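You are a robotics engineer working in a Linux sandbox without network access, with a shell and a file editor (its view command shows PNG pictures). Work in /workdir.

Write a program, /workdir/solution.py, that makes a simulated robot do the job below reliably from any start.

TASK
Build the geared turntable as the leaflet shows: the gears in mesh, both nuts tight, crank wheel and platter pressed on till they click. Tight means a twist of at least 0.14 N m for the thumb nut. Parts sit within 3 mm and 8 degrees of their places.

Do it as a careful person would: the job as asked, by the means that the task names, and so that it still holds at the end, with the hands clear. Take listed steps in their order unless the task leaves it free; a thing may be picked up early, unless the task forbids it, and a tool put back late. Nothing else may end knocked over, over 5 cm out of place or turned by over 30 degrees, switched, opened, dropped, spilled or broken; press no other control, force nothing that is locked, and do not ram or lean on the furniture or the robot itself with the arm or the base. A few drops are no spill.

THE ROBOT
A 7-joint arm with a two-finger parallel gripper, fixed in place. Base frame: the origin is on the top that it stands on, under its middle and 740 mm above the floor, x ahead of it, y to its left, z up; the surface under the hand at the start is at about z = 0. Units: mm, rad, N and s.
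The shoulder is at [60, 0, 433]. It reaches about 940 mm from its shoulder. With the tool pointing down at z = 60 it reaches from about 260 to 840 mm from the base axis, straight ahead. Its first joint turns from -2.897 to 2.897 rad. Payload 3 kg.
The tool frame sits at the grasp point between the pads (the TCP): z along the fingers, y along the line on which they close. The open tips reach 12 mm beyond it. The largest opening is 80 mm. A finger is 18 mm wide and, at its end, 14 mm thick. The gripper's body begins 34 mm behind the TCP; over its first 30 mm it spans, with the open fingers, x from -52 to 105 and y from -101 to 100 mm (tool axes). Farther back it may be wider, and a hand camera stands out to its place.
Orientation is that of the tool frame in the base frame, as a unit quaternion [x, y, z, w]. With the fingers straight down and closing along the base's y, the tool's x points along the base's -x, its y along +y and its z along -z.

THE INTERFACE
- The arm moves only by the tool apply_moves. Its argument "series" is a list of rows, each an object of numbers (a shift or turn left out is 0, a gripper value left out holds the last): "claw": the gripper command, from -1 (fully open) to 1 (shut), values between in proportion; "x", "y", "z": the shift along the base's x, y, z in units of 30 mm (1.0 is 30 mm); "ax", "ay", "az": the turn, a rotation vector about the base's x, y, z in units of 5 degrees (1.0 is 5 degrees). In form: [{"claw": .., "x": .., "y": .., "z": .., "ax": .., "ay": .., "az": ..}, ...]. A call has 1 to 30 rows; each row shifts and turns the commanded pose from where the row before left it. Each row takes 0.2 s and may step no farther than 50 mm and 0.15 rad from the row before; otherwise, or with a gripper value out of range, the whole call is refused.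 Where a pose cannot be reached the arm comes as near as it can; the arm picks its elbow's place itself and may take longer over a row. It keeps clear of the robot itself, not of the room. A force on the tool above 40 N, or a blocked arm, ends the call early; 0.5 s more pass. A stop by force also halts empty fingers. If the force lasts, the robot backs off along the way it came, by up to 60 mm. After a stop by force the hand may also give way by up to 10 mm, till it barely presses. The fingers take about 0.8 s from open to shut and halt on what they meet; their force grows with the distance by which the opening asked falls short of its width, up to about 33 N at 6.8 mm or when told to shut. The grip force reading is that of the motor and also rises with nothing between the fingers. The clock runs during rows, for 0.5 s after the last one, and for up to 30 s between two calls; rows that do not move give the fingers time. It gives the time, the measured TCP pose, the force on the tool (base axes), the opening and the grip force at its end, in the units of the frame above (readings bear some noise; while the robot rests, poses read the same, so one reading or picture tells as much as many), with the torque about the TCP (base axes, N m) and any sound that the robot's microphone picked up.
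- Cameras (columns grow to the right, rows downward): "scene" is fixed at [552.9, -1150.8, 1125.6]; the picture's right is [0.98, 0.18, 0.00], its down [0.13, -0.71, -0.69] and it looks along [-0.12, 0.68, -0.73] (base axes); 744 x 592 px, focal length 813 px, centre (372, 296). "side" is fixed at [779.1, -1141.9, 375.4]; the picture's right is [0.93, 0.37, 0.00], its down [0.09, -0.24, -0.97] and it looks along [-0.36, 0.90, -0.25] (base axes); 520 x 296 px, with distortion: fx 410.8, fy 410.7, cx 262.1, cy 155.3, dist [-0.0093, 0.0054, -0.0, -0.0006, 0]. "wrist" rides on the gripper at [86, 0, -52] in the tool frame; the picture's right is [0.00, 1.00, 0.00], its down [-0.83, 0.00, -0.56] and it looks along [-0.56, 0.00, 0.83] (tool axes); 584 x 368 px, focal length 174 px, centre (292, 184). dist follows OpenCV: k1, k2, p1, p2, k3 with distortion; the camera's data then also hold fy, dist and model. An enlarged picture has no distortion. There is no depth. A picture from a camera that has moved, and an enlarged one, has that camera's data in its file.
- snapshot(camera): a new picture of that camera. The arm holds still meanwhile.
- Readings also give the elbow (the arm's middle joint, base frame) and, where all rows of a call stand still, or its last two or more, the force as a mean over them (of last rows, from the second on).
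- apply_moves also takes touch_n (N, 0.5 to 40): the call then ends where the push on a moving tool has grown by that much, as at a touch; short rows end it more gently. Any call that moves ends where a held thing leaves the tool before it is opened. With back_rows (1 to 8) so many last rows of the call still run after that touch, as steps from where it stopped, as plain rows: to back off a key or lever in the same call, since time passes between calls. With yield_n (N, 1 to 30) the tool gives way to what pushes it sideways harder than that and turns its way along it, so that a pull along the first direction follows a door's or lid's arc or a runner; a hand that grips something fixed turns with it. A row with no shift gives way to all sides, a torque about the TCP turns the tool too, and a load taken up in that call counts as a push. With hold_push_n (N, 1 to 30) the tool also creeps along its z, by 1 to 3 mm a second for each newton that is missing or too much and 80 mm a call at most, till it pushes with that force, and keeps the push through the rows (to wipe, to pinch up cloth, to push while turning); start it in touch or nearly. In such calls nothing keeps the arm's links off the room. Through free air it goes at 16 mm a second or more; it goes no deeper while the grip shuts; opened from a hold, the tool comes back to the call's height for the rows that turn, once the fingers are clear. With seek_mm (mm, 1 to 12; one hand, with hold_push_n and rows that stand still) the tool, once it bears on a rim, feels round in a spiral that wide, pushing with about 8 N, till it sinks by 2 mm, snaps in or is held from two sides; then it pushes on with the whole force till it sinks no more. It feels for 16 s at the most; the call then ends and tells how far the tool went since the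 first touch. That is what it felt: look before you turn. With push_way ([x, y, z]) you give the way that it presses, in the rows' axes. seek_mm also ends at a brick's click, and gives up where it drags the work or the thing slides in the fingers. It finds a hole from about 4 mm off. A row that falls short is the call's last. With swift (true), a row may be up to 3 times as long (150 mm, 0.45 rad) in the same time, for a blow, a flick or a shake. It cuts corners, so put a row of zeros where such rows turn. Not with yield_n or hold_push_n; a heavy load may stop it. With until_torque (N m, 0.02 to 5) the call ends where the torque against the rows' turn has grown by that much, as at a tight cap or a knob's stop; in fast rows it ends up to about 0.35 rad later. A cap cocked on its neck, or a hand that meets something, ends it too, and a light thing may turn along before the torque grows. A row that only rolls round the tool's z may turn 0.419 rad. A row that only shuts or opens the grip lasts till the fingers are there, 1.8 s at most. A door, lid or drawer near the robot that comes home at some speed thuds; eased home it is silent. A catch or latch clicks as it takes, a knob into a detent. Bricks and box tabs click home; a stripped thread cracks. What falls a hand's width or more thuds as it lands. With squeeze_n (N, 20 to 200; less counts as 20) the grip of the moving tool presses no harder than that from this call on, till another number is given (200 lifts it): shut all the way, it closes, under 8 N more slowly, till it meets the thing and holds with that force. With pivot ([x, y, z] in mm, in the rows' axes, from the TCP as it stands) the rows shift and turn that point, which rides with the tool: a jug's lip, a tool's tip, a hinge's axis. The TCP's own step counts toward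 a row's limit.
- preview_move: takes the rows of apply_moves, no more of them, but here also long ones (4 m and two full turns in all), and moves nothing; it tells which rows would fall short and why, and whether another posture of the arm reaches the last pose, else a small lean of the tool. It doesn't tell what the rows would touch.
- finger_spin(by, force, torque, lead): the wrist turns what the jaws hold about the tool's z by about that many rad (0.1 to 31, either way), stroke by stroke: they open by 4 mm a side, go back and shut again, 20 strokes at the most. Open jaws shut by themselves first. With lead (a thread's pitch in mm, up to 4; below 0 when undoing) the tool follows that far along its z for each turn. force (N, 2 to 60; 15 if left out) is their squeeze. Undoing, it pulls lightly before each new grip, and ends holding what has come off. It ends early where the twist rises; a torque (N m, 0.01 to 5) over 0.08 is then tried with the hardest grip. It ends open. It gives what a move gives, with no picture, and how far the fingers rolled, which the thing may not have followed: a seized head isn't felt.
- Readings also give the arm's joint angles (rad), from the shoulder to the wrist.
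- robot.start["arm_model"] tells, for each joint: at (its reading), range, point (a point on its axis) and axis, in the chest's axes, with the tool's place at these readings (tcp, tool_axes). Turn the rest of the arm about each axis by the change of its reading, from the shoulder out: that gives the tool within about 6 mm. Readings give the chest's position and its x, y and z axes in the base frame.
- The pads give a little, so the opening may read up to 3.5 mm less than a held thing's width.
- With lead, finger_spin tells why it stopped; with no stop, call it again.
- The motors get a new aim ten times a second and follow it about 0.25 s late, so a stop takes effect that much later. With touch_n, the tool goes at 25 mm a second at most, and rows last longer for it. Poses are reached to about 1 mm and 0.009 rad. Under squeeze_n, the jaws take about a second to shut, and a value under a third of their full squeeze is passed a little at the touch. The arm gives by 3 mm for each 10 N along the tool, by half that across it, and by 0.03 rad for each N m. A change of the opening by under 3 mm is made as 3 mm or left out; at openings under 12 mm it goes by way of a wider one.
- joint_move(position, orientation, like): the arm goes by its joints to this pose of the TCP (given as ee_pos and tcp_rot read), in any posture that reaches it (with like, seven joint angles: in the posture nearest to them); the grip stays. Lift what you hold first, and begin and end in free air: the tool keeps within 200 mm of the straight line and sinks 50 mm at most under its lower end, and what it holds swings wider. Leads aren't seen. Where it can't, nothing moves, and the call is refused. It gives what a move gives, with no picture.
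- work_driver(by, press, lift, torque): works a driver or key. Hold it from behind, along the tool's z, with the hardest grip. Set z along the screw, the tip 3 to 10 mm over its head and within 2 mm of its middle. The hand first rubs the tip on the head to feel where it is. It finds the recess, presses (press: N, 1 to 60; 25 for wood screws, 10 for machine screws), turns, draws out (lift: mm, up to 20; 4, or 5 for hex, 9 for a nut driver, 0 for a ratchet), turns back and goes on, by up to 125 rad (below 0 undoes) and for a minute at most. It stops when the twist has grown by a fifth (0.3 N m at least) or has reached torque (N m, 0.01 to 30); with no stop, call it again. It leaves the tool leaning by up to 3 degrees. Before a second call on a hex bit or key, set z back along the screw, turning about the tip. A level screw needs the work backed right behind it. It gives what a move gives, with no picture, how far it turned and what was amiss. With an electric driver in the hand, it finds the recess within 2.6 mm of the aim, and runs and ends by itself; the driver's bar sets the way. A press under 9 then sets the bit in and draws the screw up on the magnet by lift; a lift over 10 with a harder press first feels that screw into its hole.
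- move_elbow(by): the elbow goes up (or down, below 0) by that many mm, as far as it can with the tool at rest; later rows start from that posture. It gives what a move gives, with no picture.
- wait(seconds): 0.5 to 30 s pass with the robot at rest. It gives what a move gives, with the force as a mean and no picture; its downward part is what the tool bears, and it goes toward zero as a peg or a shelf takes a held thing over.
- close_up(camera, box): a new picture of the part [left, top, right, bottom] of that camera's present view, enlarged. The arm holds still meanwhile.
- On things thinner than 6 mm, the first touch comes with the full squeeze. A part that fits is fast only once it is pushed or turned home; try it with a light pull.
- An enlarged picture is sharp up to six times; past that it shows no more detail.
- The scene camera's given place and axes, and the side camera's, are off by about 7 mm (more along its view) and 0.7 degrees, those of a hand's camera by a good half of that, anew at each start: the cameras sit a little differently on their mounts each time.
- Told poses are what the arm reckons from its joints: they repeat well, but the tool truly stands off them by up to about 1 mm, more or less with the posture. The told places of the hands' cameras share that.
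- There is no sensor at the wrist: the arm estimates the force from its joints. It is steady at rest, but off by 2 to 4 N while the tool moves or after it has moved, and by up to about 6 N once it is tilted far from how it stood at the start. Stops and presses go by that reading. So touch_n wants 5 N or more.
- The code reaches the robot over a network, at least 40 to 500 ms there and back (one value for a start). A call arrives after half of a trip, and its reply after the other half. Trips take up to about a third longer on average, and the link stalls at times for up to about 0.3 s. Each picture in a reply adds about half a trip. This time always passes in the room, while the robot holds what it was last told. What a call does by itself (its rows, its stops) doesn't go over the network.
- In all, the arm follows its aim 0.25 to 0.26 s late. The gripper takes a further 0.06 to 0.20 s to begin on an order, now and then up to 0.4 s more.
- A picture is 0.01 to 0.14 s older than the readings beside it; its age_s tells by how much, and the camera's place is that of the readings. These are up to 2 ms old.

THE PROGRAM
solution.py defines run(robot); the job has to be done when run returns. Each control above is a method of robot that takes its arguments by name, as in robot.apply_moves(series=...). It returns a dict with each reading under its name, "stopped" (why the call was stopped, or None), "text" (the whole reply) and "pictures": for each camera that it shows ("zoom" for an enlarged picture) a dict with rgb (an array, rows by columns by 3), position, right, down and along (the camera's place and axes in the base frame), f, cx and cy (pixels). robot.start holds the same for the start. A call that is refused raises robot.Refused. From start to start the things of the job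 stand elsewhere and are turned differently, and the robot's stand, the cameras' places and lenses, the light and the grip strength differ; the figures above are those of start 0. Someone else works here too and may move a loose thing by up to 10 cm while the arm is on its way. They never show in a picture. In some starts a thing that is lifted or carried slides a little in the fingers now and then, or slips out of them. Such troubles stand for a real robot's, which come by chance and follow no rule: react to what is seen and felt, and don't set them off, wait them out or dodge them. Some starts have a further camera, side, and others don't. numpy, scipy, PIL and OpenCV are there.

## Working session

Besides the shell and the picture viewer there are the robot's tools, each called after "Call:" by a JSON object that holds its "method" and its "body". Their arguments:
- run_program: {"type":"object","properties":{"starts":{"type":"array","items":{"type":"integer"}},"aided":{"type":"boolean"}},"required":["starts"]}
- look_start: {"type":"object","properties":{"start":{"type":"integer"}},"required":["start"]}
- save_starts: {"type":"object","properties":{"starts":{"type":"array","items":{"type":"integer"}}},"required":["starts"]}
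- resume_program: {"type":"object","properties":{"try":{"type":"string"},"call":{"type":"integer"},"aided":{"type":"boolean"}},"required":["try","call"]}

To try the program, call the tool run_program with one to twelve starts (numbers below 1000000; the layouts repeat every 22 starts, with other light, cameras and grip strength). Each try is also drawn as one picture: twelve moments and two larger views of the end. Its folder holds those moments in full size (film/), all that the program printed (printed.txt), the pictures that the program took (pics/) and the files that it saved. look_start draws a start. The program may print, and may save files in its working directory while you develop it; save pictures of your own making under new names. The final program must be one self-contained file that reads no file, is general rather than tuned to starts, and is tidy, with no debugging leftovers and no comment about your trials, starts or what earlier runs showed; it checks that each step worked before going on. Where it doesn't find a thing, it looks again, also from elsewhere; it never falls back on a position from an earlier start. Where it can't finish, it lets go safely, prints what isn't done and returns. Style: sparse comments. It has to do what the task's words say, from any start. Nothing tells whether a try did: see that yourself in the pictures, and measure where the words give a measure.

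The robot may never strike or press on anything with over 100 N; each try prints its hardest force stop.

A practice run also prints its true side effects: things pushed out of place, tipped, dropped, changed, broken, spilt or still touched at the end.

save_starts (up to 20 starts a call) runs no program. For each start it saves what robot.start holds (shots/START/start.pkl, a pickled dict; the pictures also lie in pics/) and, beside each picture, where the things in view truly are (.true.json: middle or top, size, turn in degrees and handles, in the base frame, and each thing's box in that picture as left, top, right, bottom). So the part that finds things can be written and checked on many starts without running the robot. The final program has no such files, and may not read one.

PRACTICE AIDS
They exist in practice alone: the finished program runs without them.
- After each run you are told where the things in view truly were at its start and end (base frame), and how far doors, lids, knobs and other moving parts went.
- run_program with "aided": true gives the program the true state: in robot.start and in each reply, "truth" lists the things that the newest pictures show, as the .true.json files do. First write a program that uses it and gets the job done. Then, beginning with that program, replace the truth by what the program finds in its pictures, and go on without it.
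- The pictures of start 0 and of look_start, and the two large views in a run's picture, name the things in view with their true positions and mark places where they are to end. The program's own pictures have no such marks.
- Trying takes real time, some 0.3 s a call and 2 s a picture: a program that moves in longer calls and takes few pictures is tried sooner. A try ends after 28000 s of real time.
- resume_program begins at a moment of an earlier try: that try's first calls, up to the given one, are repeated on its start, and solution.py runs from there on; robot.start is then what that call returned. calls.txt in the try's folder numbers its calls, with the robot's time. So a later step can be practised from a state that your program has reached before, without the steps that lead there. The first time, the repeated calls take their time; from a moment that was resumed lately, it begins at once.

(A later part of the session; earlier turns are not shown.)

```bash
cd /workdir; ls; ls src dev; wc -l src/*.py; ls runs | tail -20
```

```text
dev
pics
runs
shots
solution.py
src
start0
dev:
build.py
collect.py
data.py
ed.py
exp1.py
exp2.py
exp3.py
exp4.py
exp5.py
exp6.py
fix0.npy
fix1.npy
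keep.py
leaf.py
lg.py
lib.py
m1.py
m2.py
m3.py
main1.py
main2.py
sheet.py
st.py
state.py
t1.py
t10.py
t11.py
t12.py
t13.py
t14.py
t15.py
t16.py
t17.py
t18.py
t19.py
t2.py
t20.py
t21.py
t3.py
t4.py
t5.py
t6.py
t7.py
t8.py
t9.py
trace.py
vis0.py

src:
a_core.py
b_view.py
c_parts.py
d_site.py
e_plan.py
f_bench.py
g_build.py
h_run.py
  246 src/a_core.py
  197 src/b_view.py
  193 src/c_parts.py
  196 src/d_site.py
  124 src/e_plan.py
  281 src/f_bench.py
  298 src/g_build.py
   13 src/h_run.py
 1548 total
025_start2
026_start2
027_start0
027_start1
027_start3
027_start5
029_start0
029_start6
030_start1
030_start10
030_start11
030_start12
030_start13
030_start2
030_start3
030_start4
030_start5
030_start7
030_start8
030_start9
```

```bash
cd /workdir; cat src/a_core.py; cat src/g_build.py; cat src/h_run.py
```

```text
"""Builds the geared turntable in the order of the leaflet. Units: mm, rad, N."""
import itertools
from dataclasses import dataclass

import cv2
import numpy as np
from scipy.optimize import least_squares
from scipy.spatial.transform import Rotation

PI = np.pi
DEG = PI / 180
UP = np.array([0.0, 0.0, 1.0])
FLIP = np.diag([1.0, -1.0, -1.0])
SHOULDER = np.array([60.0, 0.0, 433.0])
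TIP = 12.0
LEAST_STRETCH, MOST_STRETCH = 216.0, 716.0


class Trouble(Exception):
    """A step did not work."""


class Missing(Trouble):
    """A thing was looked for in vain."""


def norm(v, axis=None):
    return np.linalg.norm(v, axis=axis)


def unit(v):
    return np.asarray(v, float) / norm(v)


def wrap(angle, period=2 * PI):
    return (angle + period / 2) % period - period / 2


def turn(vector):
    return Rotation.from_rotvec(vector).as_matrix()


def turn_of(matrix):
    return Rotation.from_matrix(matrix).as_rotvec()


def about_z(angle):
    c, s = np.cos(angle), np.sin(angle)
    return np.array([[c, -s, 0], [s, c, 0], [0, 0, 1.0]])


def level(angle):
    return np.array([np.cos(angle), np.sin(angle), 0.0])


def bearing_of(v):
    return np.arctan2(v[1], v[0])


def at_height(p, z):
    return np.array([p[0], p[1], z], float)


def swing(a, b):
    """The shortest turn from direction a to direction b."""
    axis = np.cross(a, b)
    s = norm(axis)
    if s < 1e-9:
        return np.zeros(3) if np.dot(a, b) > 0 else PI * unit(np.cross(a, [0.6, 0.8, 0.1]))
    return axis / s * np.arctan2(s, np.dot(a, b))


def azimuth(p):
    return bearing_of(p - SHOULDER)


def tool_axes(heading, lean=0.0):
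    """Fingers down, camera side towards heading; a positive lean raises the camera side."""
    return about_z(heading) @ FLIP @ turn([0, lean, 0])


def split(R):
    tilt = swing(-UP, R[:, 2])
    return bearing_of(turn(-tilt) @ R[:, 0]), tilt


def wrist_roll(p, heading):
    """How far the wrist is rolled from where the camera faces the robot."""
    return wrap(heading - azimuth(p) - 225 * DEG) + 45 * DEG


@dataclass
class Pose:
    p: np.ndarray
    R: np.ndarray

    def __call__(self, points):
        return np.asarray(points, float) @ self.R.T + self.p

    def local(self, points):
        return (np.asarray(points, float) - self.p) @ self.R

    def __matmul__(self, other):
        return Pose(self(other.p), self.R @ other.R)

    def inverse(self):
        return Pose(-self.p @ self.R, self.R.T)

    def shifted(self, by):
        return Pose(self.p + by, self.R)

    def raised_to(self, z):
        return Pose(at_height(self.p, z), self.R)

    @property
    def yaw(self):
        return bearing_of(self.R[:, 0])

    @property
    def tilt(self):
        return np.arccos(np.clip(self.R[2, 2], -1, 1))


def flat_pose(x, y, z, yaw):
    return Pose(np.array([x, y, z], float), about_z(yaw))


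def outward(p):
    return level(azimuth(p))


def wrist_centre(pose):
    z = pose.R[:, 2]
    return pose.p - 210 * z - 88 * unit(outward(pose.p) - z * (z @ outward(pose.p)))


def stretch(pose):
    """The distance from the shoulder to the wrist, which the elbow's range bounds."""
    return norm(wrist_centre(pose) - SHOULDER)


def within_reach(pose):
    """The pose, pushed away from the robot as far as the folded elbow needs."""
    while stretch(pose) < LEAST_STRETCH:
        pose = pose.shifted(outward(pose.p) * 0.5)
    return pose


def between(a, b, shares):
    """Tool poses on the way from a to b: round the robot, and rolled the way that the wrist allows."""
    (h0, t0), (h1, t1) = split(a.R), split(b.R)
    sweep = wrap(azimuth(b.p) - azimuth(a.p))
    roll = wrap(h1 - h0)
    if abs(roll) > 25 * DEG or abs(sweep) > 10 * DEG:
        roll = sweep + wrist_roll(b.p, h1) - wrist_roll(a.p, h0)
    end, t1 = SHOULDER + about_z(-sweep) @ (b.p - SHOULDER), about_z(-sweep) @ t1
    return [within_reach(Pose(SHOULDER + about_z(s * sweep) @ (a.p + s * (end - a.p) - SHOULDER),
                              turn(about_z(s * sweep) @ (t0 + s * (t1 - t0))) @ tool_axes(h0 + s * roll)))
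            for s in shares]


class Arm:
    """Keeps track of the commanded and the measured pose."""

    def __init__(self, robot):
        self.robot = robot
        self.heard = ""
        self.read(robot.start)
        self.aim = self.pose

    def read(self, reply):
        self.reply = reply
        self.pose = Pose(np.array(reply["ee_pos"], float), Rotation.from_quat(reply["tcp_rot"]).as_matrix())
        self.force = np.array(reply.get("mean force", reply["wrist_force"]), float)
        self.width = reply["gripper_width"]
        self.stopped = reply["stopped"]
        self.heard += str(reply.get("heard", ""))

    def call(self, name, **options):
        try:
            self.read(getattr(self.robot, name)(**options))
        except self.robot.Refused as refusal:
            raise Trouble(f"{name} was refused ({refusal})") from refusal
        return self.reply

    def rows(self, poses):
        """The rows through these poses, rounded as the controller rounds them, and where they end."""
        rows, at = [], self.aim
        for pose in poses:
            shift, twist = (pose.p - at.p).round(1), turn_of(pose.R @ at.R.T).round(3)
            rows.append(dict(zip(("x", "y", "z", "ax", "ay", "az"), np.r_[shift / 30, twist / (5 * DEG)].tolist())))
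            at = Pose(at.p + shift, turn(twist) @ at.R)
        return rows, at

    def follow(self, poses, rest=0, **options):
        """Runs through the poses, one a row. Returns False where the arm was stopped on the way."""
        poses = list(poses) + [poses[-1]] * rest
        for k in range(0, len(poses), 30):
            start, chunk = self.aim, poses[k:k + 30]
            rows, end = self.rows(chunk)
            self.call("apply_moves", series=rows, **options)
            self.aim = end
            if self.stopped or "hold_push_n" in options or "yield_n" in options:
                self.aim = self.pose
            if self.stopped and "on the row's line" in self.stopped and norm(chunk[-1].p - start.p) > 1e-6:
                way = unit(chunk[-1].p - start.p)
                self.aim = Pose(start.p + way * ((self.pose.p - start.p) @ way), start.R)
            if self.stopped:
                return False
        return True

    def line(self, goal, speed=170.0, rest=0, **options):
        way = between(self.aim, goal, np.linspace(0, 1, 13))
        need = max(max(norm(b.p - a.p) / (0.2 * speed), norm(turn_of(b.R @ a.R.T)) / 0.135) for a, b in zip(way, way[1:]))
        count = max(1, int(np.ceil(12 * need)))
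        paces = np.r_[0.4, np.ones(count - 1), 0.6, 0.2] if count > 1 and speed > 30 else np.ones(count)
        return self.follow(between(self.aim, goal, np.cumsum(paces) / paces.sum()), rest, **options)

    def settle(self, goal, within=0.35, tries=4):
        """Closes the loop on the measured pose."""
        for _ in range(tries):
            shift, twist = goal.p - self.pose.p, turn_of(goal.R @ self.pose.R.T)
            if norm(shift[:2]) < within and abs(shift[2]) < 2 * within and norm(twist) < 0.006:
                break
            if norm(shift) > 12 or norm(twist) > 0.12:
                raise Trouble("the arm does not get to its aim")
            gain = 1.0 if norm(shift) > 1.5 else 0.6
            self.follow([Pose(self.aim.p + gain * shift, turn(twist * 0.7) @ self.aim.R)], rest=2)
        self.aim = goal

    def unwind(self):
        """Rolls the wrist away from the ends of its range."""
        roll, (low, high) = self.reply["joint angles"][6], self.robot.start["arm_model"]["range"][6]
        by = np.clip(roll, low + 0.7, high - 0.7) - roll
        if abs(by) > 0.05:
            self.follow([Pose(self.aim.p, self.aim.R @ about_z(by * k / 7)) for k in range(1, 8)], rest=1)

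    def open_to(self, width):
        self.call("apply_moves", series=[{"claw": float(np.clip(1 - width / 40, -1, 1))}])

    def reaches(self, goals):
        poses = [pose for a, b in zip([self.aim] + goals, goals) for pose in between(a, b, np.arange(1, 6) / 5)]
        try:
            return "every row is in reach" in self.robot.preview_move(series=self.rows(poses)[0])["text"]
        except self.robot.Refused:
            return False


# ---------------------------------------------------------------- building

@dataclass
class Step:
    """A part, its seat in the base's axes and the height at which it meets its post."""
    kind: Kind
    x: float
    z: float
    entry: float


STEPS = [Step(BEARING, -54.75, 10, 43), Step(BEARING, -18.25, 10, 55),
         Step(SHORT_SPACER, 18.25, 10, 55), Step(LONG_SPACER, 54.75, 10, 43),
         Step(DRIVE_GEAR, -54.75, 17, 43), Step(DOUBLE_GEAR, -18.25, 17, 55),
         Step(DOUBLE_GEAR, 18.25, 26, 55), Step(PLATTER_GEAR, 54.75, 35, 43),
         Step(PILLAR, -92.75, 10, 64), Step(PILLAR, 92.75, 10, 64), Step(BRIDGE, 0, 45, 64),
         Step(NUT, -92.75, 50.5, 64), Step(NUT, 92.75, 50.5, 64),
         Step(CRANK, -54.75, 53, 64), Step(PLATTER, 54.75, 53, 64)]
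MESHING = (DOUBLE_GEAR, PLATTER_GEAR)
WHEELS = (CRANK, PLATTER)
STARTED, SEATED = 3.8, 2.0
FIRM_PUSH = 32.0
TIGHT = 0.14
HEX_SWEEP = np.arange(6, 67, 6) * DEG


class Builder(Bench):
    def __init__(self, robot):
        super().__init__(robot)
        self.tare, self.on_post, self.fast = 0.0, False, False

    def seat(self, step, z=None):
        return self.room.base.pose([step.x, 0, step.z if z is None else z])

    def fit_base(self, spread):
        room = self.room
        view = self.eyes.look(room.base.pose(grid_of([-98, 98], [-40, 5], [10, 64])))
        others = room.built + ([Thing(self.held.kind, self.arm.pose @ self.held.pose)] if self.held else [])
        return match(view, room.base, grid_of(steps(spread, 0.7), steps(spread, 0.7), [0]),
                     grid_of([0], [0], steps(spread / 150, 0.006)), [0.7, 0.7, 0, 0, 0, 0.003], others=others)

    def view_seat(self, step):
        """Brings the empty hand over the seat and measures the base from there."""
        for _ in range(4):
            self.travel(Pose(self.seat(step, 125 if step.kind in WHEELS else 112), tool_axes(self.home_heading())))
            fit = self.fit_base(6)
            if fit.merit < 0.35:
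                self.locate_base()
                continue
            ends = [(-90, 0, 0), (90, 0, 0)]
            change = norm(fit.pose(ends) - self.room.base.pose(ends), axis=1).max()
            self.room.move_base(fit.pose)
            if change < 2.5:
                return
        raise Trouble("the base can't be measured")

    def wanted_yaw(self, step):
        """The turn that the part must have on its seat, and the period of it."""
        along, built = self.room.base.pose.yaw, self.room.built
        if step.kind in MESHING:
            tooth = built[-1].pose.yaw + 22.5 * DEG * (built[-1].kind is DOUBLE_GEAR)
            return along + PI - (tooth - along) / 2 + 7.5 * DEG, 15 * DEG
        if step.kind is BRIDGE:
            return along, PI
        if step.kind is CRANK:
            return next(t for t in built if t.kind is DRIVE_GEAR).pose.yaw, 60 * DEG
        return None, None

    def heading_for(self, kind):
        """Leaves the wrist room for the turns that this part needs."""
        return self.home_heading() + {NUT: 35, CRANK: -33, PLATTER: -33}.get(kind, 0) * DEG

    def aim_at(self, step, z):
        return self.tool_for(self.seat(step, z), self.heading_for(step.kind), *self.wanted_yaw(step))

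    def above(self, z):
        """How far the held part's foot is above that height."""
        return (self.arm.pose @ self.held.pose).p[2] - self.room.base.pose.p[2] - z

    def push(self):
        return self.arm.force[2] - self.tare

    def lower(self, z, speed=10.0):
        """Lowers the held part till its foot is at that height or it touches."""
        if self.above(z) > 0.3:
            self.arm.line(self.arm.aim.shifted(-self.above(z) * UP), speed=speed, rest=2, touch_n=8)

    def press(self, z, force, done=lambda: False):
        """Pushes on in small steps, till the foot is at that height or the push is that hard."""
        for _ in range(50):
            if self.above(z) < 0.5 or self.push() > force or done():
                break
            depth = min(self.above(z), np.clip((force + 3 - self.push()) / 4, 1, 2.5))
            if not self.arm.follow([self.arm.aim.shifted(-share * depth * UP) for share in (0.5, 1)], rest=2):
                break

    def ease(self):
        self.arm.follow([self.arm.aim.raised_to(self.arm.pose.p[2])], rest=1)

    def turn_in(self, angles):
        """Turns the part about its axis under a light push, till teeth or flats let it sink."""
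        arm, level_before = self.arm, self.above(0)
        self.press(level_before - 2, 5)
        start = arm.aim
        axis = Pose((start @ self.held.pose).p, np.eye(3))
        for angle in angles:
            arm.line(axis @ flat_pose(0, 0, 0, angle) @ axis.inverse() @ start, speed=30, rest=2)
            self.press(level_before - 3, 5)
            if self.above(level_before) < -2:
                return

    def seek(self, width):
        """Feels round for the hole under a light push."""
        self.arm.follow([self.arm.aim], rest=1, hold_push_n=10, seek_mm=width, push_way=[0, 0, -1])

    def thread_on(self, step):
        """Starts the held part over its post."""
        arm = self.arm
        self.travel(self.aim_at(step, step.entry + 16))
        for _ in range(3):
            self.check_hold()
            if self.fit_base(0).merit < 0.2:
                raise Trouble("the base is not where it was")
            over = self.aim_at(step, step.entry + 3)
            self.move(over, speed=40, rest=2)
            arm.settle(over)
            self.tare = arm.force[2]
            self.lower(step.entry - 6, speed=5)
            for sense in (1, -1):
                if step.kind in WHEELS and self.above(step.entry) > -STARTED:
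                    self.turn_in(sense * HEX_SWEEP)
                    self.lower(step.entry - 6, speed=5)
                if sense > 0 and self.above(step.entry) > -STARTED:
                    self.seek(4)
            if self.above(step.entry) < -STARTED:
                self.on_post = True
                return
            self.take_off(step)
        raise Trouble(f"the {step.kind.name} does not find its post")

    def take_off(self, step):
        self.move(self.arm.aim.shifted(-self.above(step.entry + 16) * UP), speed=25, rest=2)
        self.on_post = False

    def take_again(self, step, part):
        """Grips a part that is already on its post."""
        arm, grip = self.arm, step.kind.grips[0]
        heading = self.heading_for(step.kind)
        if grip.period:
            heading += wrap(part.pose.yaw + grip.turn - heading, grip.period)
        self.grasp = grasp_on(part, grip, heading)
        pose = self.grasp.pose.shifted(UP * (step.kind is NUT))
        self.travel(pose.raised_to(max(arm.aim.p[2], pose.p[2] + 30)))
        arm.open_to(self.grasp.opening)
        self.move(pose.shifted(25 * UP), rest=1)
        self.move(pose, speed=25, rest=2, touch_n=10)
        arm.settle(pose)
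        self.tare = arm.force[2]
        arm.open_to(0)
        self.held, self.on_post = Thing(step.kind, arm.pose.inverse() @ part.pose), True
        if not self.holding():
            raise Trouble(f"the {step.kind.name} is not in the fingers")

    def screw_down(self, step):
        arm = self.arm
        self.fast = self.above(step.z) < SEATED + 1 and self.tighten()
        if not self.fast:
            self.lower(step.z + 1, speed=5)
            for _ in range(3):
                arm.call("finger_spin", by=31, force=30, torque=0.25, lead=0.8)
                arm.aim = arm.pose
                if arm.stopped or self.above(step.z) < -0.7:
                    break

    def stroke(self):
        """Turns the nut with the hardest grip; gives the mean twist, less that of the open hand on its way back."""
        arm, start, angles, means = self.arm, self.arm.aim, np.linspace(0, 1.4, 15), []
        for width, way in ((0, angles[1:]), (self.grasp.opening, angles[-2::-1])):
            arm.open_to(width)
            twists = []
            for angle in way:
                arm.follow([Pose(start.p, about_z(-angle) @ start.R)])
                twists.append(arm.reply["torque"][2])
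            means.append(np.mean(twists))
        return means[0] - means[1]

    def tighten(self):
        """Whether the seated nut bears the twist asked for; one reading is too noisy to tell."""
        self.stroke()
        twists = [self.stroke()]
        while len(twists) < 8:
            doubt = 0.06 / np.sqrt(len(twists))
            if np.mean(twists) - doubt > TIGHT or np.mean(twists) + doubt < TIGHT:
                break
            twists.append(self.stroke())
        return np.mean(twists) > TIGHT

    def snap_on(self, step):
        arm = self.arm
        self.lower(step.z)
        if self.above(step.z) > 4:
            self.turn_in(HEX_SWEEP)
            self.lower(step.z)
        if self.above(step.z) < 4:
            self.press(step.z - 3, FIRM_PUSH + 3, lambda: "snap" in arm.heard or "click" in arm.heard)
            self.press(step.z - 1, min(self.push() + 4, FIRM_PUSH))
        self.fast = "snap" in arm.heard or "click" in arm.heard

    def drive_home(self, step):
        if step.kind is NUT:
            self.screw_down(step)
        elif step.kind in WHEELS:
            self.snap_on(step)
        else:
            self.lower(step.z)
            if step.kind in MESHING and self.above(step.z) > 4:
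                self.turn_in(np.array([3, -3, 6, -6, 9, -9]) * DEG)
                self.lower(step.z)
            if step.kind is BRIDGE and self.above(step.z) > 4:
                self.seek(2)
                self.lower(step.z)
            self.press(step.z, FIRM_PUSH if step.kind is BEARING else 12 if self.above(step.z) < SEATED else 22)
            if step.kind is not BEARING and self.above(step.z) > 4:
                self.take_off(step)
                raise Trouble(f"the {step.kind.name} sticks on its post")
        self.let_go()

    def let_go(self):
        arm = self.arm
        self.ease()
        arm.open_to(min(self.grasp.grip.width + 12, 80))
        self.held, self.on_post = None, False
        self.move(arm.aim.shifted(15 * UP), speed=40)
        self.move(arm.aim.raised_to(max(arm.aim.p[2], 112)), speed=100, rest=2)
        arm.unwind()
        arm.open_to(80)

    def inspect(self, step):
        """The part as it sits on its post, or None."""
        guess = Thing(step.kind, Pose(self.seat(step), self.room.base.pose.R))
        view = self.eyes.look(np.vstack([guess.surround(8), self.seat(step, step.entry + 8)]))
        turns = grid_of([0], [0], [0]) if step.kind is BRIDGE else yaws_of(step.kind)
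        fit = match(view, guess, grid_of([0], [0], np.arange(-2, step.entry - step.z + 1, 0.6)), turns,
                    [0.25, 0.25, 2, 0, 0, 0.1 * (step.kind.period > 0)], others=self.room.built + [self.room.base])
        return fit if fit.merit > GOOD_FIT else None

    def free_hand(self):
        self.arm.aim = self.arm.pose
        if self.holding() and not self.on_post:
            self.set_aside()
        elif self.grasp:
            self.let_go()
        self.grasp = None

    def recover(self):
        """Frees the hand and takes stock of the table again."""
        self.free_hand()
        self.overlook(self.room.base.pose.p)
        self.scan()

    def build(self, step):
        """Works at a step till the part is seen on its seat and, if it has to be, fastened."""
        self.fast, self.arm.heard = step.kind not in (NUT, *WHEELS), ""
        troubles, upset, tried = [], False, False
        while len(troubles) < 12 and sum(isinstance(t, Missing) for t in troubles) < 2:
            try:
                if upset:
                    self.recover()
                for _ in range(5):
                    self.view_seat(step)
                    part = self.inspect(step) if tried else None
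                    if part and self.fast and part.pose.p[2] - self.seat(step)[2] < SEATED:
                        self.room.built.append(part)
                        return
                    if part:
                        self.take_again(step, part)
                    else:
                        self.fetch(step.kind)
                        tried = True
                        self.thread_on(step)
                    self.drive_home(step)
                raise Trouble(f"the {step.kind.name} does not get to its seat")
            except Trouble as trouble:
                troubles.append(trouble)
                upset = True
        raise troubles[-1]

    def withdraw(self):
        """Leaves the hand empty and well above the work."""
        for _ in range(3):
            try:
                self.free_hand()
                self.move(self.arm.aim.raised_to(max(self.arm.aim.p[2], 200)), speed=100)
                return
            except Trouble as trouble:
                print(f"While clearing the hand: {trouble}.")


def run(robot):
    builder = Builder(robot)
    try:
        builder.survey()
        for step in STEPS:
            builder.build(step)
        print("The turntable is built.")
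    except Trouble as trouble:
        left = ", ".join(step.kind.name for step in STEPS[len(builder.room.built):])
        print(f"Stopped because {trouble}. Not done: {left}.")
    builder.withdraw()
```

```bash
cd /workdir; cat src/e_plan.py; cat src/f_bench.py
```

```text
# ---------------------------------------------------------------- keeping clear

def slab(xs, ys, zs, pad=0.0):
    return np.array([(x, y, z, pad) for x in xs for y in ys for z in zs], float)


BODY = np.vstack([slab(np.linspace(-19, 19, 5), np.linspace(-94, 94, 21), [-34]),
                  slab([-21, 0, 21], np.linspace(-101, 101, 21), [-46]),
                  slab([-26, 0, 26], [-102, -50, 50, 102], [-70, -100, -130]),
                  slab([-52, -42, -30], [-16, 0, 16], [-44, -60, -80]),
                  slab([96], [-13, 0, 13], [-50]), slab([75, 109], [-13, 13], [-63, -72]),
                  slab([50], [0], [-84], 8), slab([0], [0], [-130], 46), slab([0], [0], [-175, -215], 62)])


def finger_points(width):
    rows = []
    for z in (12, 6, 0, -6, -14, -23):
        across = width / 2 + np.array([0, 7, 14.5]) + max(0, -0.7 * (z + 6))
        rows.append(slab([-9, 0, 9], np.r_[across, -across], [z]))
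    return np.vstack(rows)


def arm_points(pose):
    """The gripper's body, the wrist and the forearm as points with a padding each."""
    wrist = wrist_centre(pose)
    forearm = wrist + np.array([0, 70, 140, 210])[:, None] * unit(SHOULDER + 120 * UP - wrist)
    return np.vstack([np.c_[pose(BODY[:, :3]), BODY[:, 3]], np.c_[forearm, np.full(4, 65)]])


class Room:
    """What is known to stand on the table."""

    def __init__(self):
        self.base = self.leaflet = self.rest = None
        self.loose, self.built, self.level = [], [], 0.0

    def move_base(self, pose):
        for thing in self.built:
            thing.pose = pose @ self.base.pose.inverse() @ thing.pose
        self.base = Thing(BASE, pose)

    def things(self, *but):
        return [t for t in [self.base, self.rest] + self.built + self.loose if t and t not in but]

    def distance(self, points, but=()):
        x, y, z = points.T
        nearest = np.max([x - 146, y - 216, -120 - y, z - 102, 66 - z], 0)
        if self.leaflet:
            x, y, z = self.leaflet.local(points).T
            board = np.max([abs(x) - BOARD_HALF, z * BOARD_RISE[1] - y * BOARD_RISE[2], y - 195, z - 265], 0)
            nearest = np.minimum(nearest, board - 6)
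        for thing in self.things(*but):
            close = norm(points - thing.middle, axis=1) < thing.kind.radius + thing.kind.height + 90
            nearest[close] = np.minimum(nearest[close], thing.distance(points[close]))
        return nearest

    def clearance(self, poses, width, target=None, held=None):
        """The least gap on the way; the fingers and what they hold may be close to the target."""
        arm = np.vstack([arm_points(pose) for pose in poses])
        ends = finger_points(width)[:, :3]
        if held:
            ends = np.vstack([ends, held.pose(held.kind.hull)])
        gaps = np.minimum(self.distance(arm[:, :3]), arm[:, 2]) - arm[:, 3] - 2
        return min(gaps.min(), self.distance(np.vstack([pose(ends) for pose in poses]), [target]).min())


REST = Kind("rest", "neutral", [(x, 26, 0, 12) for x in (-54, 54)], np.zeros((0, 6)), [], PI, [])
STANDOFF = 78.0


def backed(pose, by):
    return within_reach(pose.shifted(-by * pose.R[:, 2]))


def rolls_well(pose):
    return -103 * DEG < wrist_roll(pose.p, split(pose.R)[0]) < 193 * DEG


@dataclass
class Grasp:
    pose: Pose
    grip: Grip
    opening: float
    plain: bool

    @property
    def way(self):
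        return between(backed(self.pose, STANDOFF), self.pose, [0, 0.3, 0.5, 0.65, 0.8, 0.9, 1])


def grasp_on(thing, grip, heading, lean=0.0, slide=0.0, shift=0.0):
    """The lowest corner of the fingers goes where the tips belong; slide is along the pads, shift across them."""
    R = tool_axes(heading, lean)
    corner = -np.clip(lean / (20 * DEG), -1, 1) * (5 if grip.z < 15 else 2)
    height = max(thing.pose.p[2] + grip.z - TIP, 1.3) + (9 - abs(corner)) * abs(np.sin(lean))
    anchor = at_height(thing.pose.p + slide * level(heading) + shift * R[:, 1], height)
    plain = lean == 0 and grip.cost == 0 and (abs(slide) + abs(shift) < 4 or thing.kind is BRIDGE)
    return Grasp(Pose(anchor - R @ [corner, 0, TIP], R), grip, min(80.0, grip.width + 13 + 2 * abs(shift)), plain)


def grasps(room, thing, now):
    """Grasps that keep clear of everything, the plainest first."""
    roll_now, options, ranked = wrist_roll(now.p, split(now.R)[0]), [], []
    for grip in thing.kind.grips:
        first = thing.pose.yaw + grip.turn if grip.period else split(now.R)[0]
        for heading in first + np.arange(0, 2 * PI - 0.01, grip.period or 7.5 * DEG):
            roll = abs(wrist_roll(thing.pose.p, heading) - roll_now)
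            options += [(grip.cost + roll + abs(lean) / (4 * DEG) + (abs(slide) + abs(shift)) / 2, grip, heading, lean, slide, shift)
                        for lean, slide, shift in itertools.product(steps(55, 5) * DEG, grip.slides, grip.shifts)]
    for cost, *option in sorted(options, key=lambda entry: entry[0]):
        while ranked and ranked[0][0] <= cost:
            yield ranked.pop(0)[1]
        grasp = grasp_on(thing, *option)
        reach = stretch(grasp.pose)
        if LEAST_STRETCH + 1 < reach < MOST_STRETCH and rolls_well(grasp.pose) and room.clearance([grasp.pose], grasp.opening, thing) > 0:
            way, held = grasp.way, Thing(thing.kind, grasp.pose.inverse() @ thing.pose)
            gap = min(room.clearance(way, grasp.opening, thing), room.clearance(way[:-3], grasp.grip.width, thing, held))
            bent = norm(way[0].p - grasp.pose([0, 0, -STANDOFF]))
            if gap > 0:
                cost += 5 * (not grasp.plain) + max(0, reach - 708) / 2 + bent / 8 + 0.2 * max(0, 9 - gap) ** 2
                ranked = sorted(ranked + [(cost, grasp)], key=lambda entry: entry[0])
    yield from (grasp for _, grasp in ranked)


# ---------------------------------------------------------------- finding and fetching

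GOOD_FIT = 0.5
SURVEY_HEIGHT = 310.0
STANDING = [3, 3, 1.5, 0, 0, 0.1]


class Bench:
    """Moves about over the table, finds the parts and picks them up."""

    def __init__(self, robot):
        self.robot, self.arm, self.room = robot, Arm(robot), Room()
        self.eyes = Eyes(robot, self.arm)
        self.held = self.grasp = None

    def move(self, goal, **options):
        if not self.arm.line(goal, **options):
            raise Trouble(f"the arm was stopped ({self.arm.stopped})")

    def holding(self):
        return self.held is not None and self.arm.width > self.grasp.grip.width - 6

    def travel(self, goal):
        """Goes to a pose above the things by the lowest way that keeps clear."""
        arm, room, start = self.arm, self.room, self.arm.aim

        def gap(poses):
            return room.clearance(poses, arm.width, held=self.held)

        hang = TIP if not self.held else max(TIP, (start.p - (start @ self.held.pose)(self.held.kind.hull))[:, 2].max())
        enough, best = min(10, gap([start, goal]) - 1), (0, None)
        short = norm(goal.p - start.p) < 30 and norm(turn_of(goal.R @ start.R.T)) < 0.3
        for z, detour in itertools.product((0, 76 + hang, 105 + hang, 200, SURVEY_HEIGHT), (False, True)):
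            if (z == 0 and not short) or (detour and not room.base):
                continue
            way = [within_reach(pose.raised_to(max(z, pose.p[2]))) for pose in (start, goal)] + [goal]
            if detour:
                aside = [within_reach(pose.shifted(room.base.pose.R @ [0, -80, 0])) for pose in way[:2]]
                way[1:1] = aside
            way = [b for a, b in zip([start] + way, way) if norm(a.p - b.p) + norm(a.R - b.R) > 0.01] or [goal]
            least = gap([pose for a, b in zip([start] + way, way) for pose in between(a, b, np.linspace(0, 1, 14))])
            if least > best[0] and (short or arm.reaches(way)):
                best = (least, way)
                if least >= enough:
                    break
        if best[1] is None:
            raise Trouble("there is no clear way")
        for pose in best[1]:
            self.move(pose, rest=2 * (pose is best[1][-1]))

    def right_elbow(self):
        """Brings the elbow back over the line from the shoulder to the hand."""
        side = np.cross(UP, outward(self.arm.pose.p)) @ (np.array(self.arm.reply["elbow"]) - SHOULDER)
        if abs(side) > 70:
            self.arm.call("move_elbow", by=100)

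    def overlook(self, place):
        """Goes to where the hand camera has that place in view from high up."""
        radius = norm((place - SHOULDER)[:2]) + 20
        own = np.clip(radius, 400, 600)
        lean = np.clip(18 - (radius - own) / 6, 0, 25) * DEG
        self.travel(Pose(at_height(SHOULDER + own * outward(place), SURVEY_HEIGHT), tool_axes(azimuth(place) + PI, lean)))
        self.right_elbow()

    def home_heading(self):
        base = self.room.base.pose
        return min((base.yaw, base.yaw + PI), key=lambda h: abs(wrist_roll(base.p, h) - 25 * DEG))

    def locate_base(self):
        """Finds the base in a fixed camera or by a sweep of the hand camera, then looks at it from above."""
        if self.room.base:
            guesses = [self.room.base.pose]
        else:
            self.move(self.arm.pose.raised_to(max(self.arm.pose.p[2], SURVEY_HEIGHT)))
            guesses = [find_base(view) for view in self.eyes.fixed.values()]
        sweep = [SHOULDER + 500 * level(a * DEG) for a in (0, 35, -35, 70, -70)]
        for place in [guess.p for guess in guesses if guess] + sweep:
            self.overlook(place)
            base = find_base(self.eyes.look(box_around(place, 170, 0, 60))) or find_base(self.eyes.look())
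            if base:
                self.room.move_base(base.raised_to(self.room.level))
                return
        raise Trouble("the base is not to be seen")

    def calibrate(self):
        base, home, views = self.room.base.pose, self.home_heading(), []
        for roll, z, lean, back in ((0, 170, 0, 20), (-70, 110, 0, 20), (70, 110, 0, 20), (140, 120, 0, 20),
                                    (0, 115, 20, 40), (0, 110, 0, 110), (0, 110, 0, -50)):
            heading = home + roll * DEG * (1 if wrist_roll(base.p, home) < 45 * DEG else -1)
            pose = Pose(at_height(base.p - back * level(heading), z), tool_axes(heading, lean * DEG))
            if rolls_well(pose):
                self.travel(pose)
                for x in (-55, 55):
                    views.append(self.eyes.look(base([(x + a, y, h) for a in (-48, 48) for y, h in ((-45, 10), (3, 64))])))
        self.eyes.mount, base = calibrate(views, base)
        self.room.move_base(base)
        self.room.level = base.p[2]

    def survey(self):
        self.locate_base()
        base, views = self.room.base.pose, []
        for x in (-260, 260, 0):
            self.overlook(base([x, 0, 0]))
            views.append(self.eyes.look())
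        self.room.leaflet = find_leaflet(views, base)
        self.calibrate()
        for x in (0, -260, 260):
            self.overlook(base([x, -20, 0]))
            self.scan()

    def in_play(self, thing):
        """Whether a loose part can be at that place."""
        room, (x, y, _) = self.room, self.room.base.pose.local(thing.middle)
        return abs(x) < 560 and abs(y) < 380 and room.distance(thing.middle[None], room.loose + [room.rest])[0] > 3

    def note(self, thing):
        """Enters a part in the room, in place of whatever was thought to be there."""
        room = self.room
        room.loose = [t for t in room.loose if t.distance(thing.middle) > 3 and thing.distance(t.middle) > 3] + [thing]
        if thing.kind is BRIDGE and thing.pose.p[2] > 6:
            room.rest = Thing(REST, thing.pose.raised_to(0))

    def identify(self, guesses):
        """Enlarges a patch and fits the parts that it may be."""
        first = guesses[0]
        view = self.eyes.look(max(guesses, key=lambda t: t.kind.radius).surround(12))
        nearer = [t for t in sightings(view) if norm(t.middle - first.middle) < 12 + 0.3 * first.kind.radius]
        kinds = {t.kind: t for t in (nearer or guesses)[::-1]}
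        fits = [(match_standing(view, Thing(t.kind, t.pose.shifted(self.room.level * UP))), t.merit) for t in kinds.values()]
        best, _ = max(fits, key=lambda fit: fit[0].merit + 0.2 * fit[1])
        if best.merit > GOOD_FIT:
            self.note(best)

    def scan(self, points=None):
        """Brings what is known of the loose parts up to date with what the hand camera sees."""
        view, room = self.eyes.look(points), self.room
        bare = np.minimum(colours(view)["wood"], 1 - spots(view))
        for thing in list(room.loose):
            core = thing.middle + 0.5 * (thing.pose(thing.kind.hull) - thing.middle)
            if clear_of_hand(view, core).all() and sample(bare, view.project(core)).mean() > 0.75:
                room.loose.remove(thing)

        def is_at(thing, sighting):
            apart = norm(view.project(thing.middle) - view.project(sighting.middle)) / view.scale(thing.middle)
            return thing.kind.colour == sighting.kind.colour and apart < 5 + 0.05 * thing.kind.radius

        seen = [t for t in sightings(view) if self.in_play(t)]
        while seen:
            same = [t for t in seen if norm(t.middle - seen[0].middle) < 8 + 0.3 * seen[0].kind.radius]
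            seen = [t for t in seen if t not in same]
            inside = any(k.kind.radius > 1.5 * same[0].kind.radius and k.distance(same[0].middle) < 10 for k in room.loose)
            if not inside and not any(is_at(k, t) for k in room.loose for t in same):
                self.identify(same)

    def find(self, kind):
        """A loose part of that kind; where none is known, the table is searched."""
        base = self.room.base.pose
        places = [base([x, y, 0]) for y in (-20, -200, 160) for x in (0, -300, 300)]
        while not any(t.kind is kind for t in self.room.loose):
            if not places:
                raise Missing(f"no {kind.name} is to be seen")
            self.overlook(places.pop(0))
            self.scan()
        return min((t for t in self.room.loose if t.kind is kind), key=lambda t: abs(norm((t.pose.p - SHOULDER)[:2]) - 500))

    def can_take(self, grasp):
        way = grasp.way
        return self.arm.reaches([within_reach(way[0].raised_to(max(way[0].p[2], self.arm.aim.p[2]))), way[0], way[3], way[-1]])

    def line_up(self, kind):
        """Brings the open hand over a part of that kind, as seen from there."""
        room = self.room
        for _ in range(6):
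            thing = self.find(kind)
            grasp = next(filter(self.can_take, itertools.islice(grasps(room, thing, self.arm.aim), 40)), None)
            if not grasp:
                raise Trouble(f"the {kind.name} can't be reached")
            self.travel(grasp.way[0])
            self.arm.open_to(80)
            self.scan(box_around(thing.pose.p, 130, 0, 30))
            view = self.eyes.look(thing.surround(9))
            fit = match_standing(view, thing)
            room.loose = [t for t in room.loose if t is not thing]
            if fit.merit > GOOD_FIT:
                self.note(fit)
                twist = about_z(wrap(fit.pose.yaw - thing.pose.yaw, grasp.grip.period) if grasp.grip.period else 0)
                grasp.pose = Pose(fit.pose.p + twist @ (grasp.pose.p - thing.pose.p), twist @ grasp.pose.R)
                if room.clearance(grasp.way, grasp.opening, fit) > 0 and self.can_take(grasp):
                    return fit, grasp, view
        raise Trouble(f"the {kind.name} does not stay in view")

    def pick(self, kind):
        arm = self.arm
        thing, grasp, above = self.line_up(kind)
        way = grasp.way
        self.travel(way[0])
        arm.open_to(grasp.opening)
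        self.move(way[1], rest=1)
        arm.settle(way[1], 0.8)
        if not arm.follow(between(way[1], way[3], np.arange(1, 7) / 6) + between(way[3], way[-1], np.arange(1, 11) / 10), 2, touch_n=10):
            raise Trouble("the fingers met something")
        arm.settle(grasp.pose, 0.6)
        beside = self.eyes.look(thing.surround(5))
        freedom = np.multiply(STANDING, [1, 1, 1, 1, 1, kind.period > 0])
        fit = refine([above, beside], thing, freedom, reaches=(2, 1.2, 0.7, 0.4))
        if refine([beside], fit, freedom / 20).merit < 0.4:
            raise Trouble(f"the {kind.name} is no longer there")
        arm.open_to(0)
        self.room.loose.remove(thing)
        if not -5 < arm.width - grasp.grip.width < 2:
            raise Trouble(f"the {kind.name} is not in the fingers")
        local = arm.pose.inverse() @ fit.pose
        self.grasp, self.held = grasp, Thing(kind, local.shifted([0, -local.p[1], 0]))
        self.held = self.seen_in_hand([0.7, 0.7, 0.05, 0.003, 0.003, 0.05])
        arm.follow(between(arm.aim, way[3], [0.1, 0.3, 0.6, 1]) + way[2::-1], 2)
        self.check_hold()

    def seen_in_hand(self, freedom, search=False):
        tool, kind = self.arm.pose, self.held.kind
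        guess = Thing(kind, tool @ self.held.pose)
        freedom = np.multiply(freedom, [1, 1, 1, 1, 1, kind.period > 0])
        view = self.eyes.look(guess.surround(8))
        fit = refine([view], guess, freedom, tool.R, reaches=(1.5, 0.8, 0.4))
        if search and fit.merit < self.held.merit - 0.12:
            slid = match(view, guess, grid_of(steps(6, 0.6), [0], np.arange(-7, 13, 0.6)),
                         grid_of([0], steps(15 * DEG, 3 * DEG), [0]), freedom, tool.R)
            fit = slid if slid.merit > fit.merit + 0.08 else fit
        return Thing(kind, tool.inverse() @ fit.pose, fit.merit)

    def check_hold(self):
        """Follows a slide in the fingers; one view can't tell small shifts along its line of sight."""
        now = self.seen_in_hand([1.5, 0.7, 1.5, 0.02, 0.05, 0.05], search=True) if self.holding() else None
        if not now or now.merit < 0.45:
            raise Trouble("the part is not where it was gripped")
        slide, sight_line = now.middle - self.held.middle, unit(now.middle - self.eyes.mount.p)
        doubt = np.clip(slide[0] / sight_line[0], -1.3, 1.3) * sight_line
        if norm(slide - doubt) > 0.7 or norm(turn_of(now.pose.R @ self.held.pose.R.T)) > 2 * DEG:
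            self.held = Thing(now.kind, now.pose.shifted(-doubt), now.merit)

    def tool_for(self, place, heading, yaw=None, period=None):
        """The tool pose, near that heading, that stands the held part upright at place."""
        R = tool_axes(heading)
        R = turn(swing(R @ self.held.pose.R[:, 2], UP)) @ R
        if yaw is not None:
            R = about_z(wrap(yaw - bearing_of(R @ self.held.pose.R[:, 0]), period)) @ R
        return Pose(place - R @ self.held.pose.p, R)

    def set_aside(self):
        """Stands the held part on a free spot where it can be taken from straight above."""
        arm, room, held = self.arm, self.room, self.held
        spots = room.base.pose(grid_of(steps(260, 20), np.arange(-180, 61, 20), [0]))
        gaps = room.distance(spots + 5 * UP) - held.kind.radius
        radii = norm((spots - SHOULDER)[:, :2], axis=1)
        costs = norm(spots - arm.aim.p, axis=1) / 8 + np.maximum(0, 65 - gaps) + np.maximum(0, abs(radii - 520) - 170)
        for spot in spots[np.argsort(costs)[:25]]:
            goal = self.tool_for(spot, split(arm.aim.R)[0] + azimuth(spot) - azimuth(arm.aim.p))
            down = Grasp(goal, self.grasp.grip, self.grasp.opening, False)
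            if room.clearance(down.way, down.opening, held=held) > 8 and arm.reaches([down.way[0].shifted(30 * UP), down.way[0], goal]):
                break
        else:
            raise Trouble("there is no free spot")
        self.travel(down.way[0])
        self.move(down.way[4])
        self.move(goal.shifted(3 * UP), speed=40)
        arm.line(goal.shifted(-0.3 * UP), speed=5, rest=1, touch_n=6)
        self.note(Thing(held.kind, flat_pose(*spot, (goal @ held.pose).yaw)))
        self.held = None
        arm.open_to(down.opening)
        arm.follow(down.way[-2::-1], 1)

    def fetch(self, kind):
        """Ends with such a part held squarely, by way of a free spot where it lay awkwardly."""
        self.pick(kind)
        for _ in range(3):
            if self.grasp.plain:
                return
            self.set_aside()
            self.pick(kind)
        raise Trouble(f"the {kind.name} can't be taken squarely")
```

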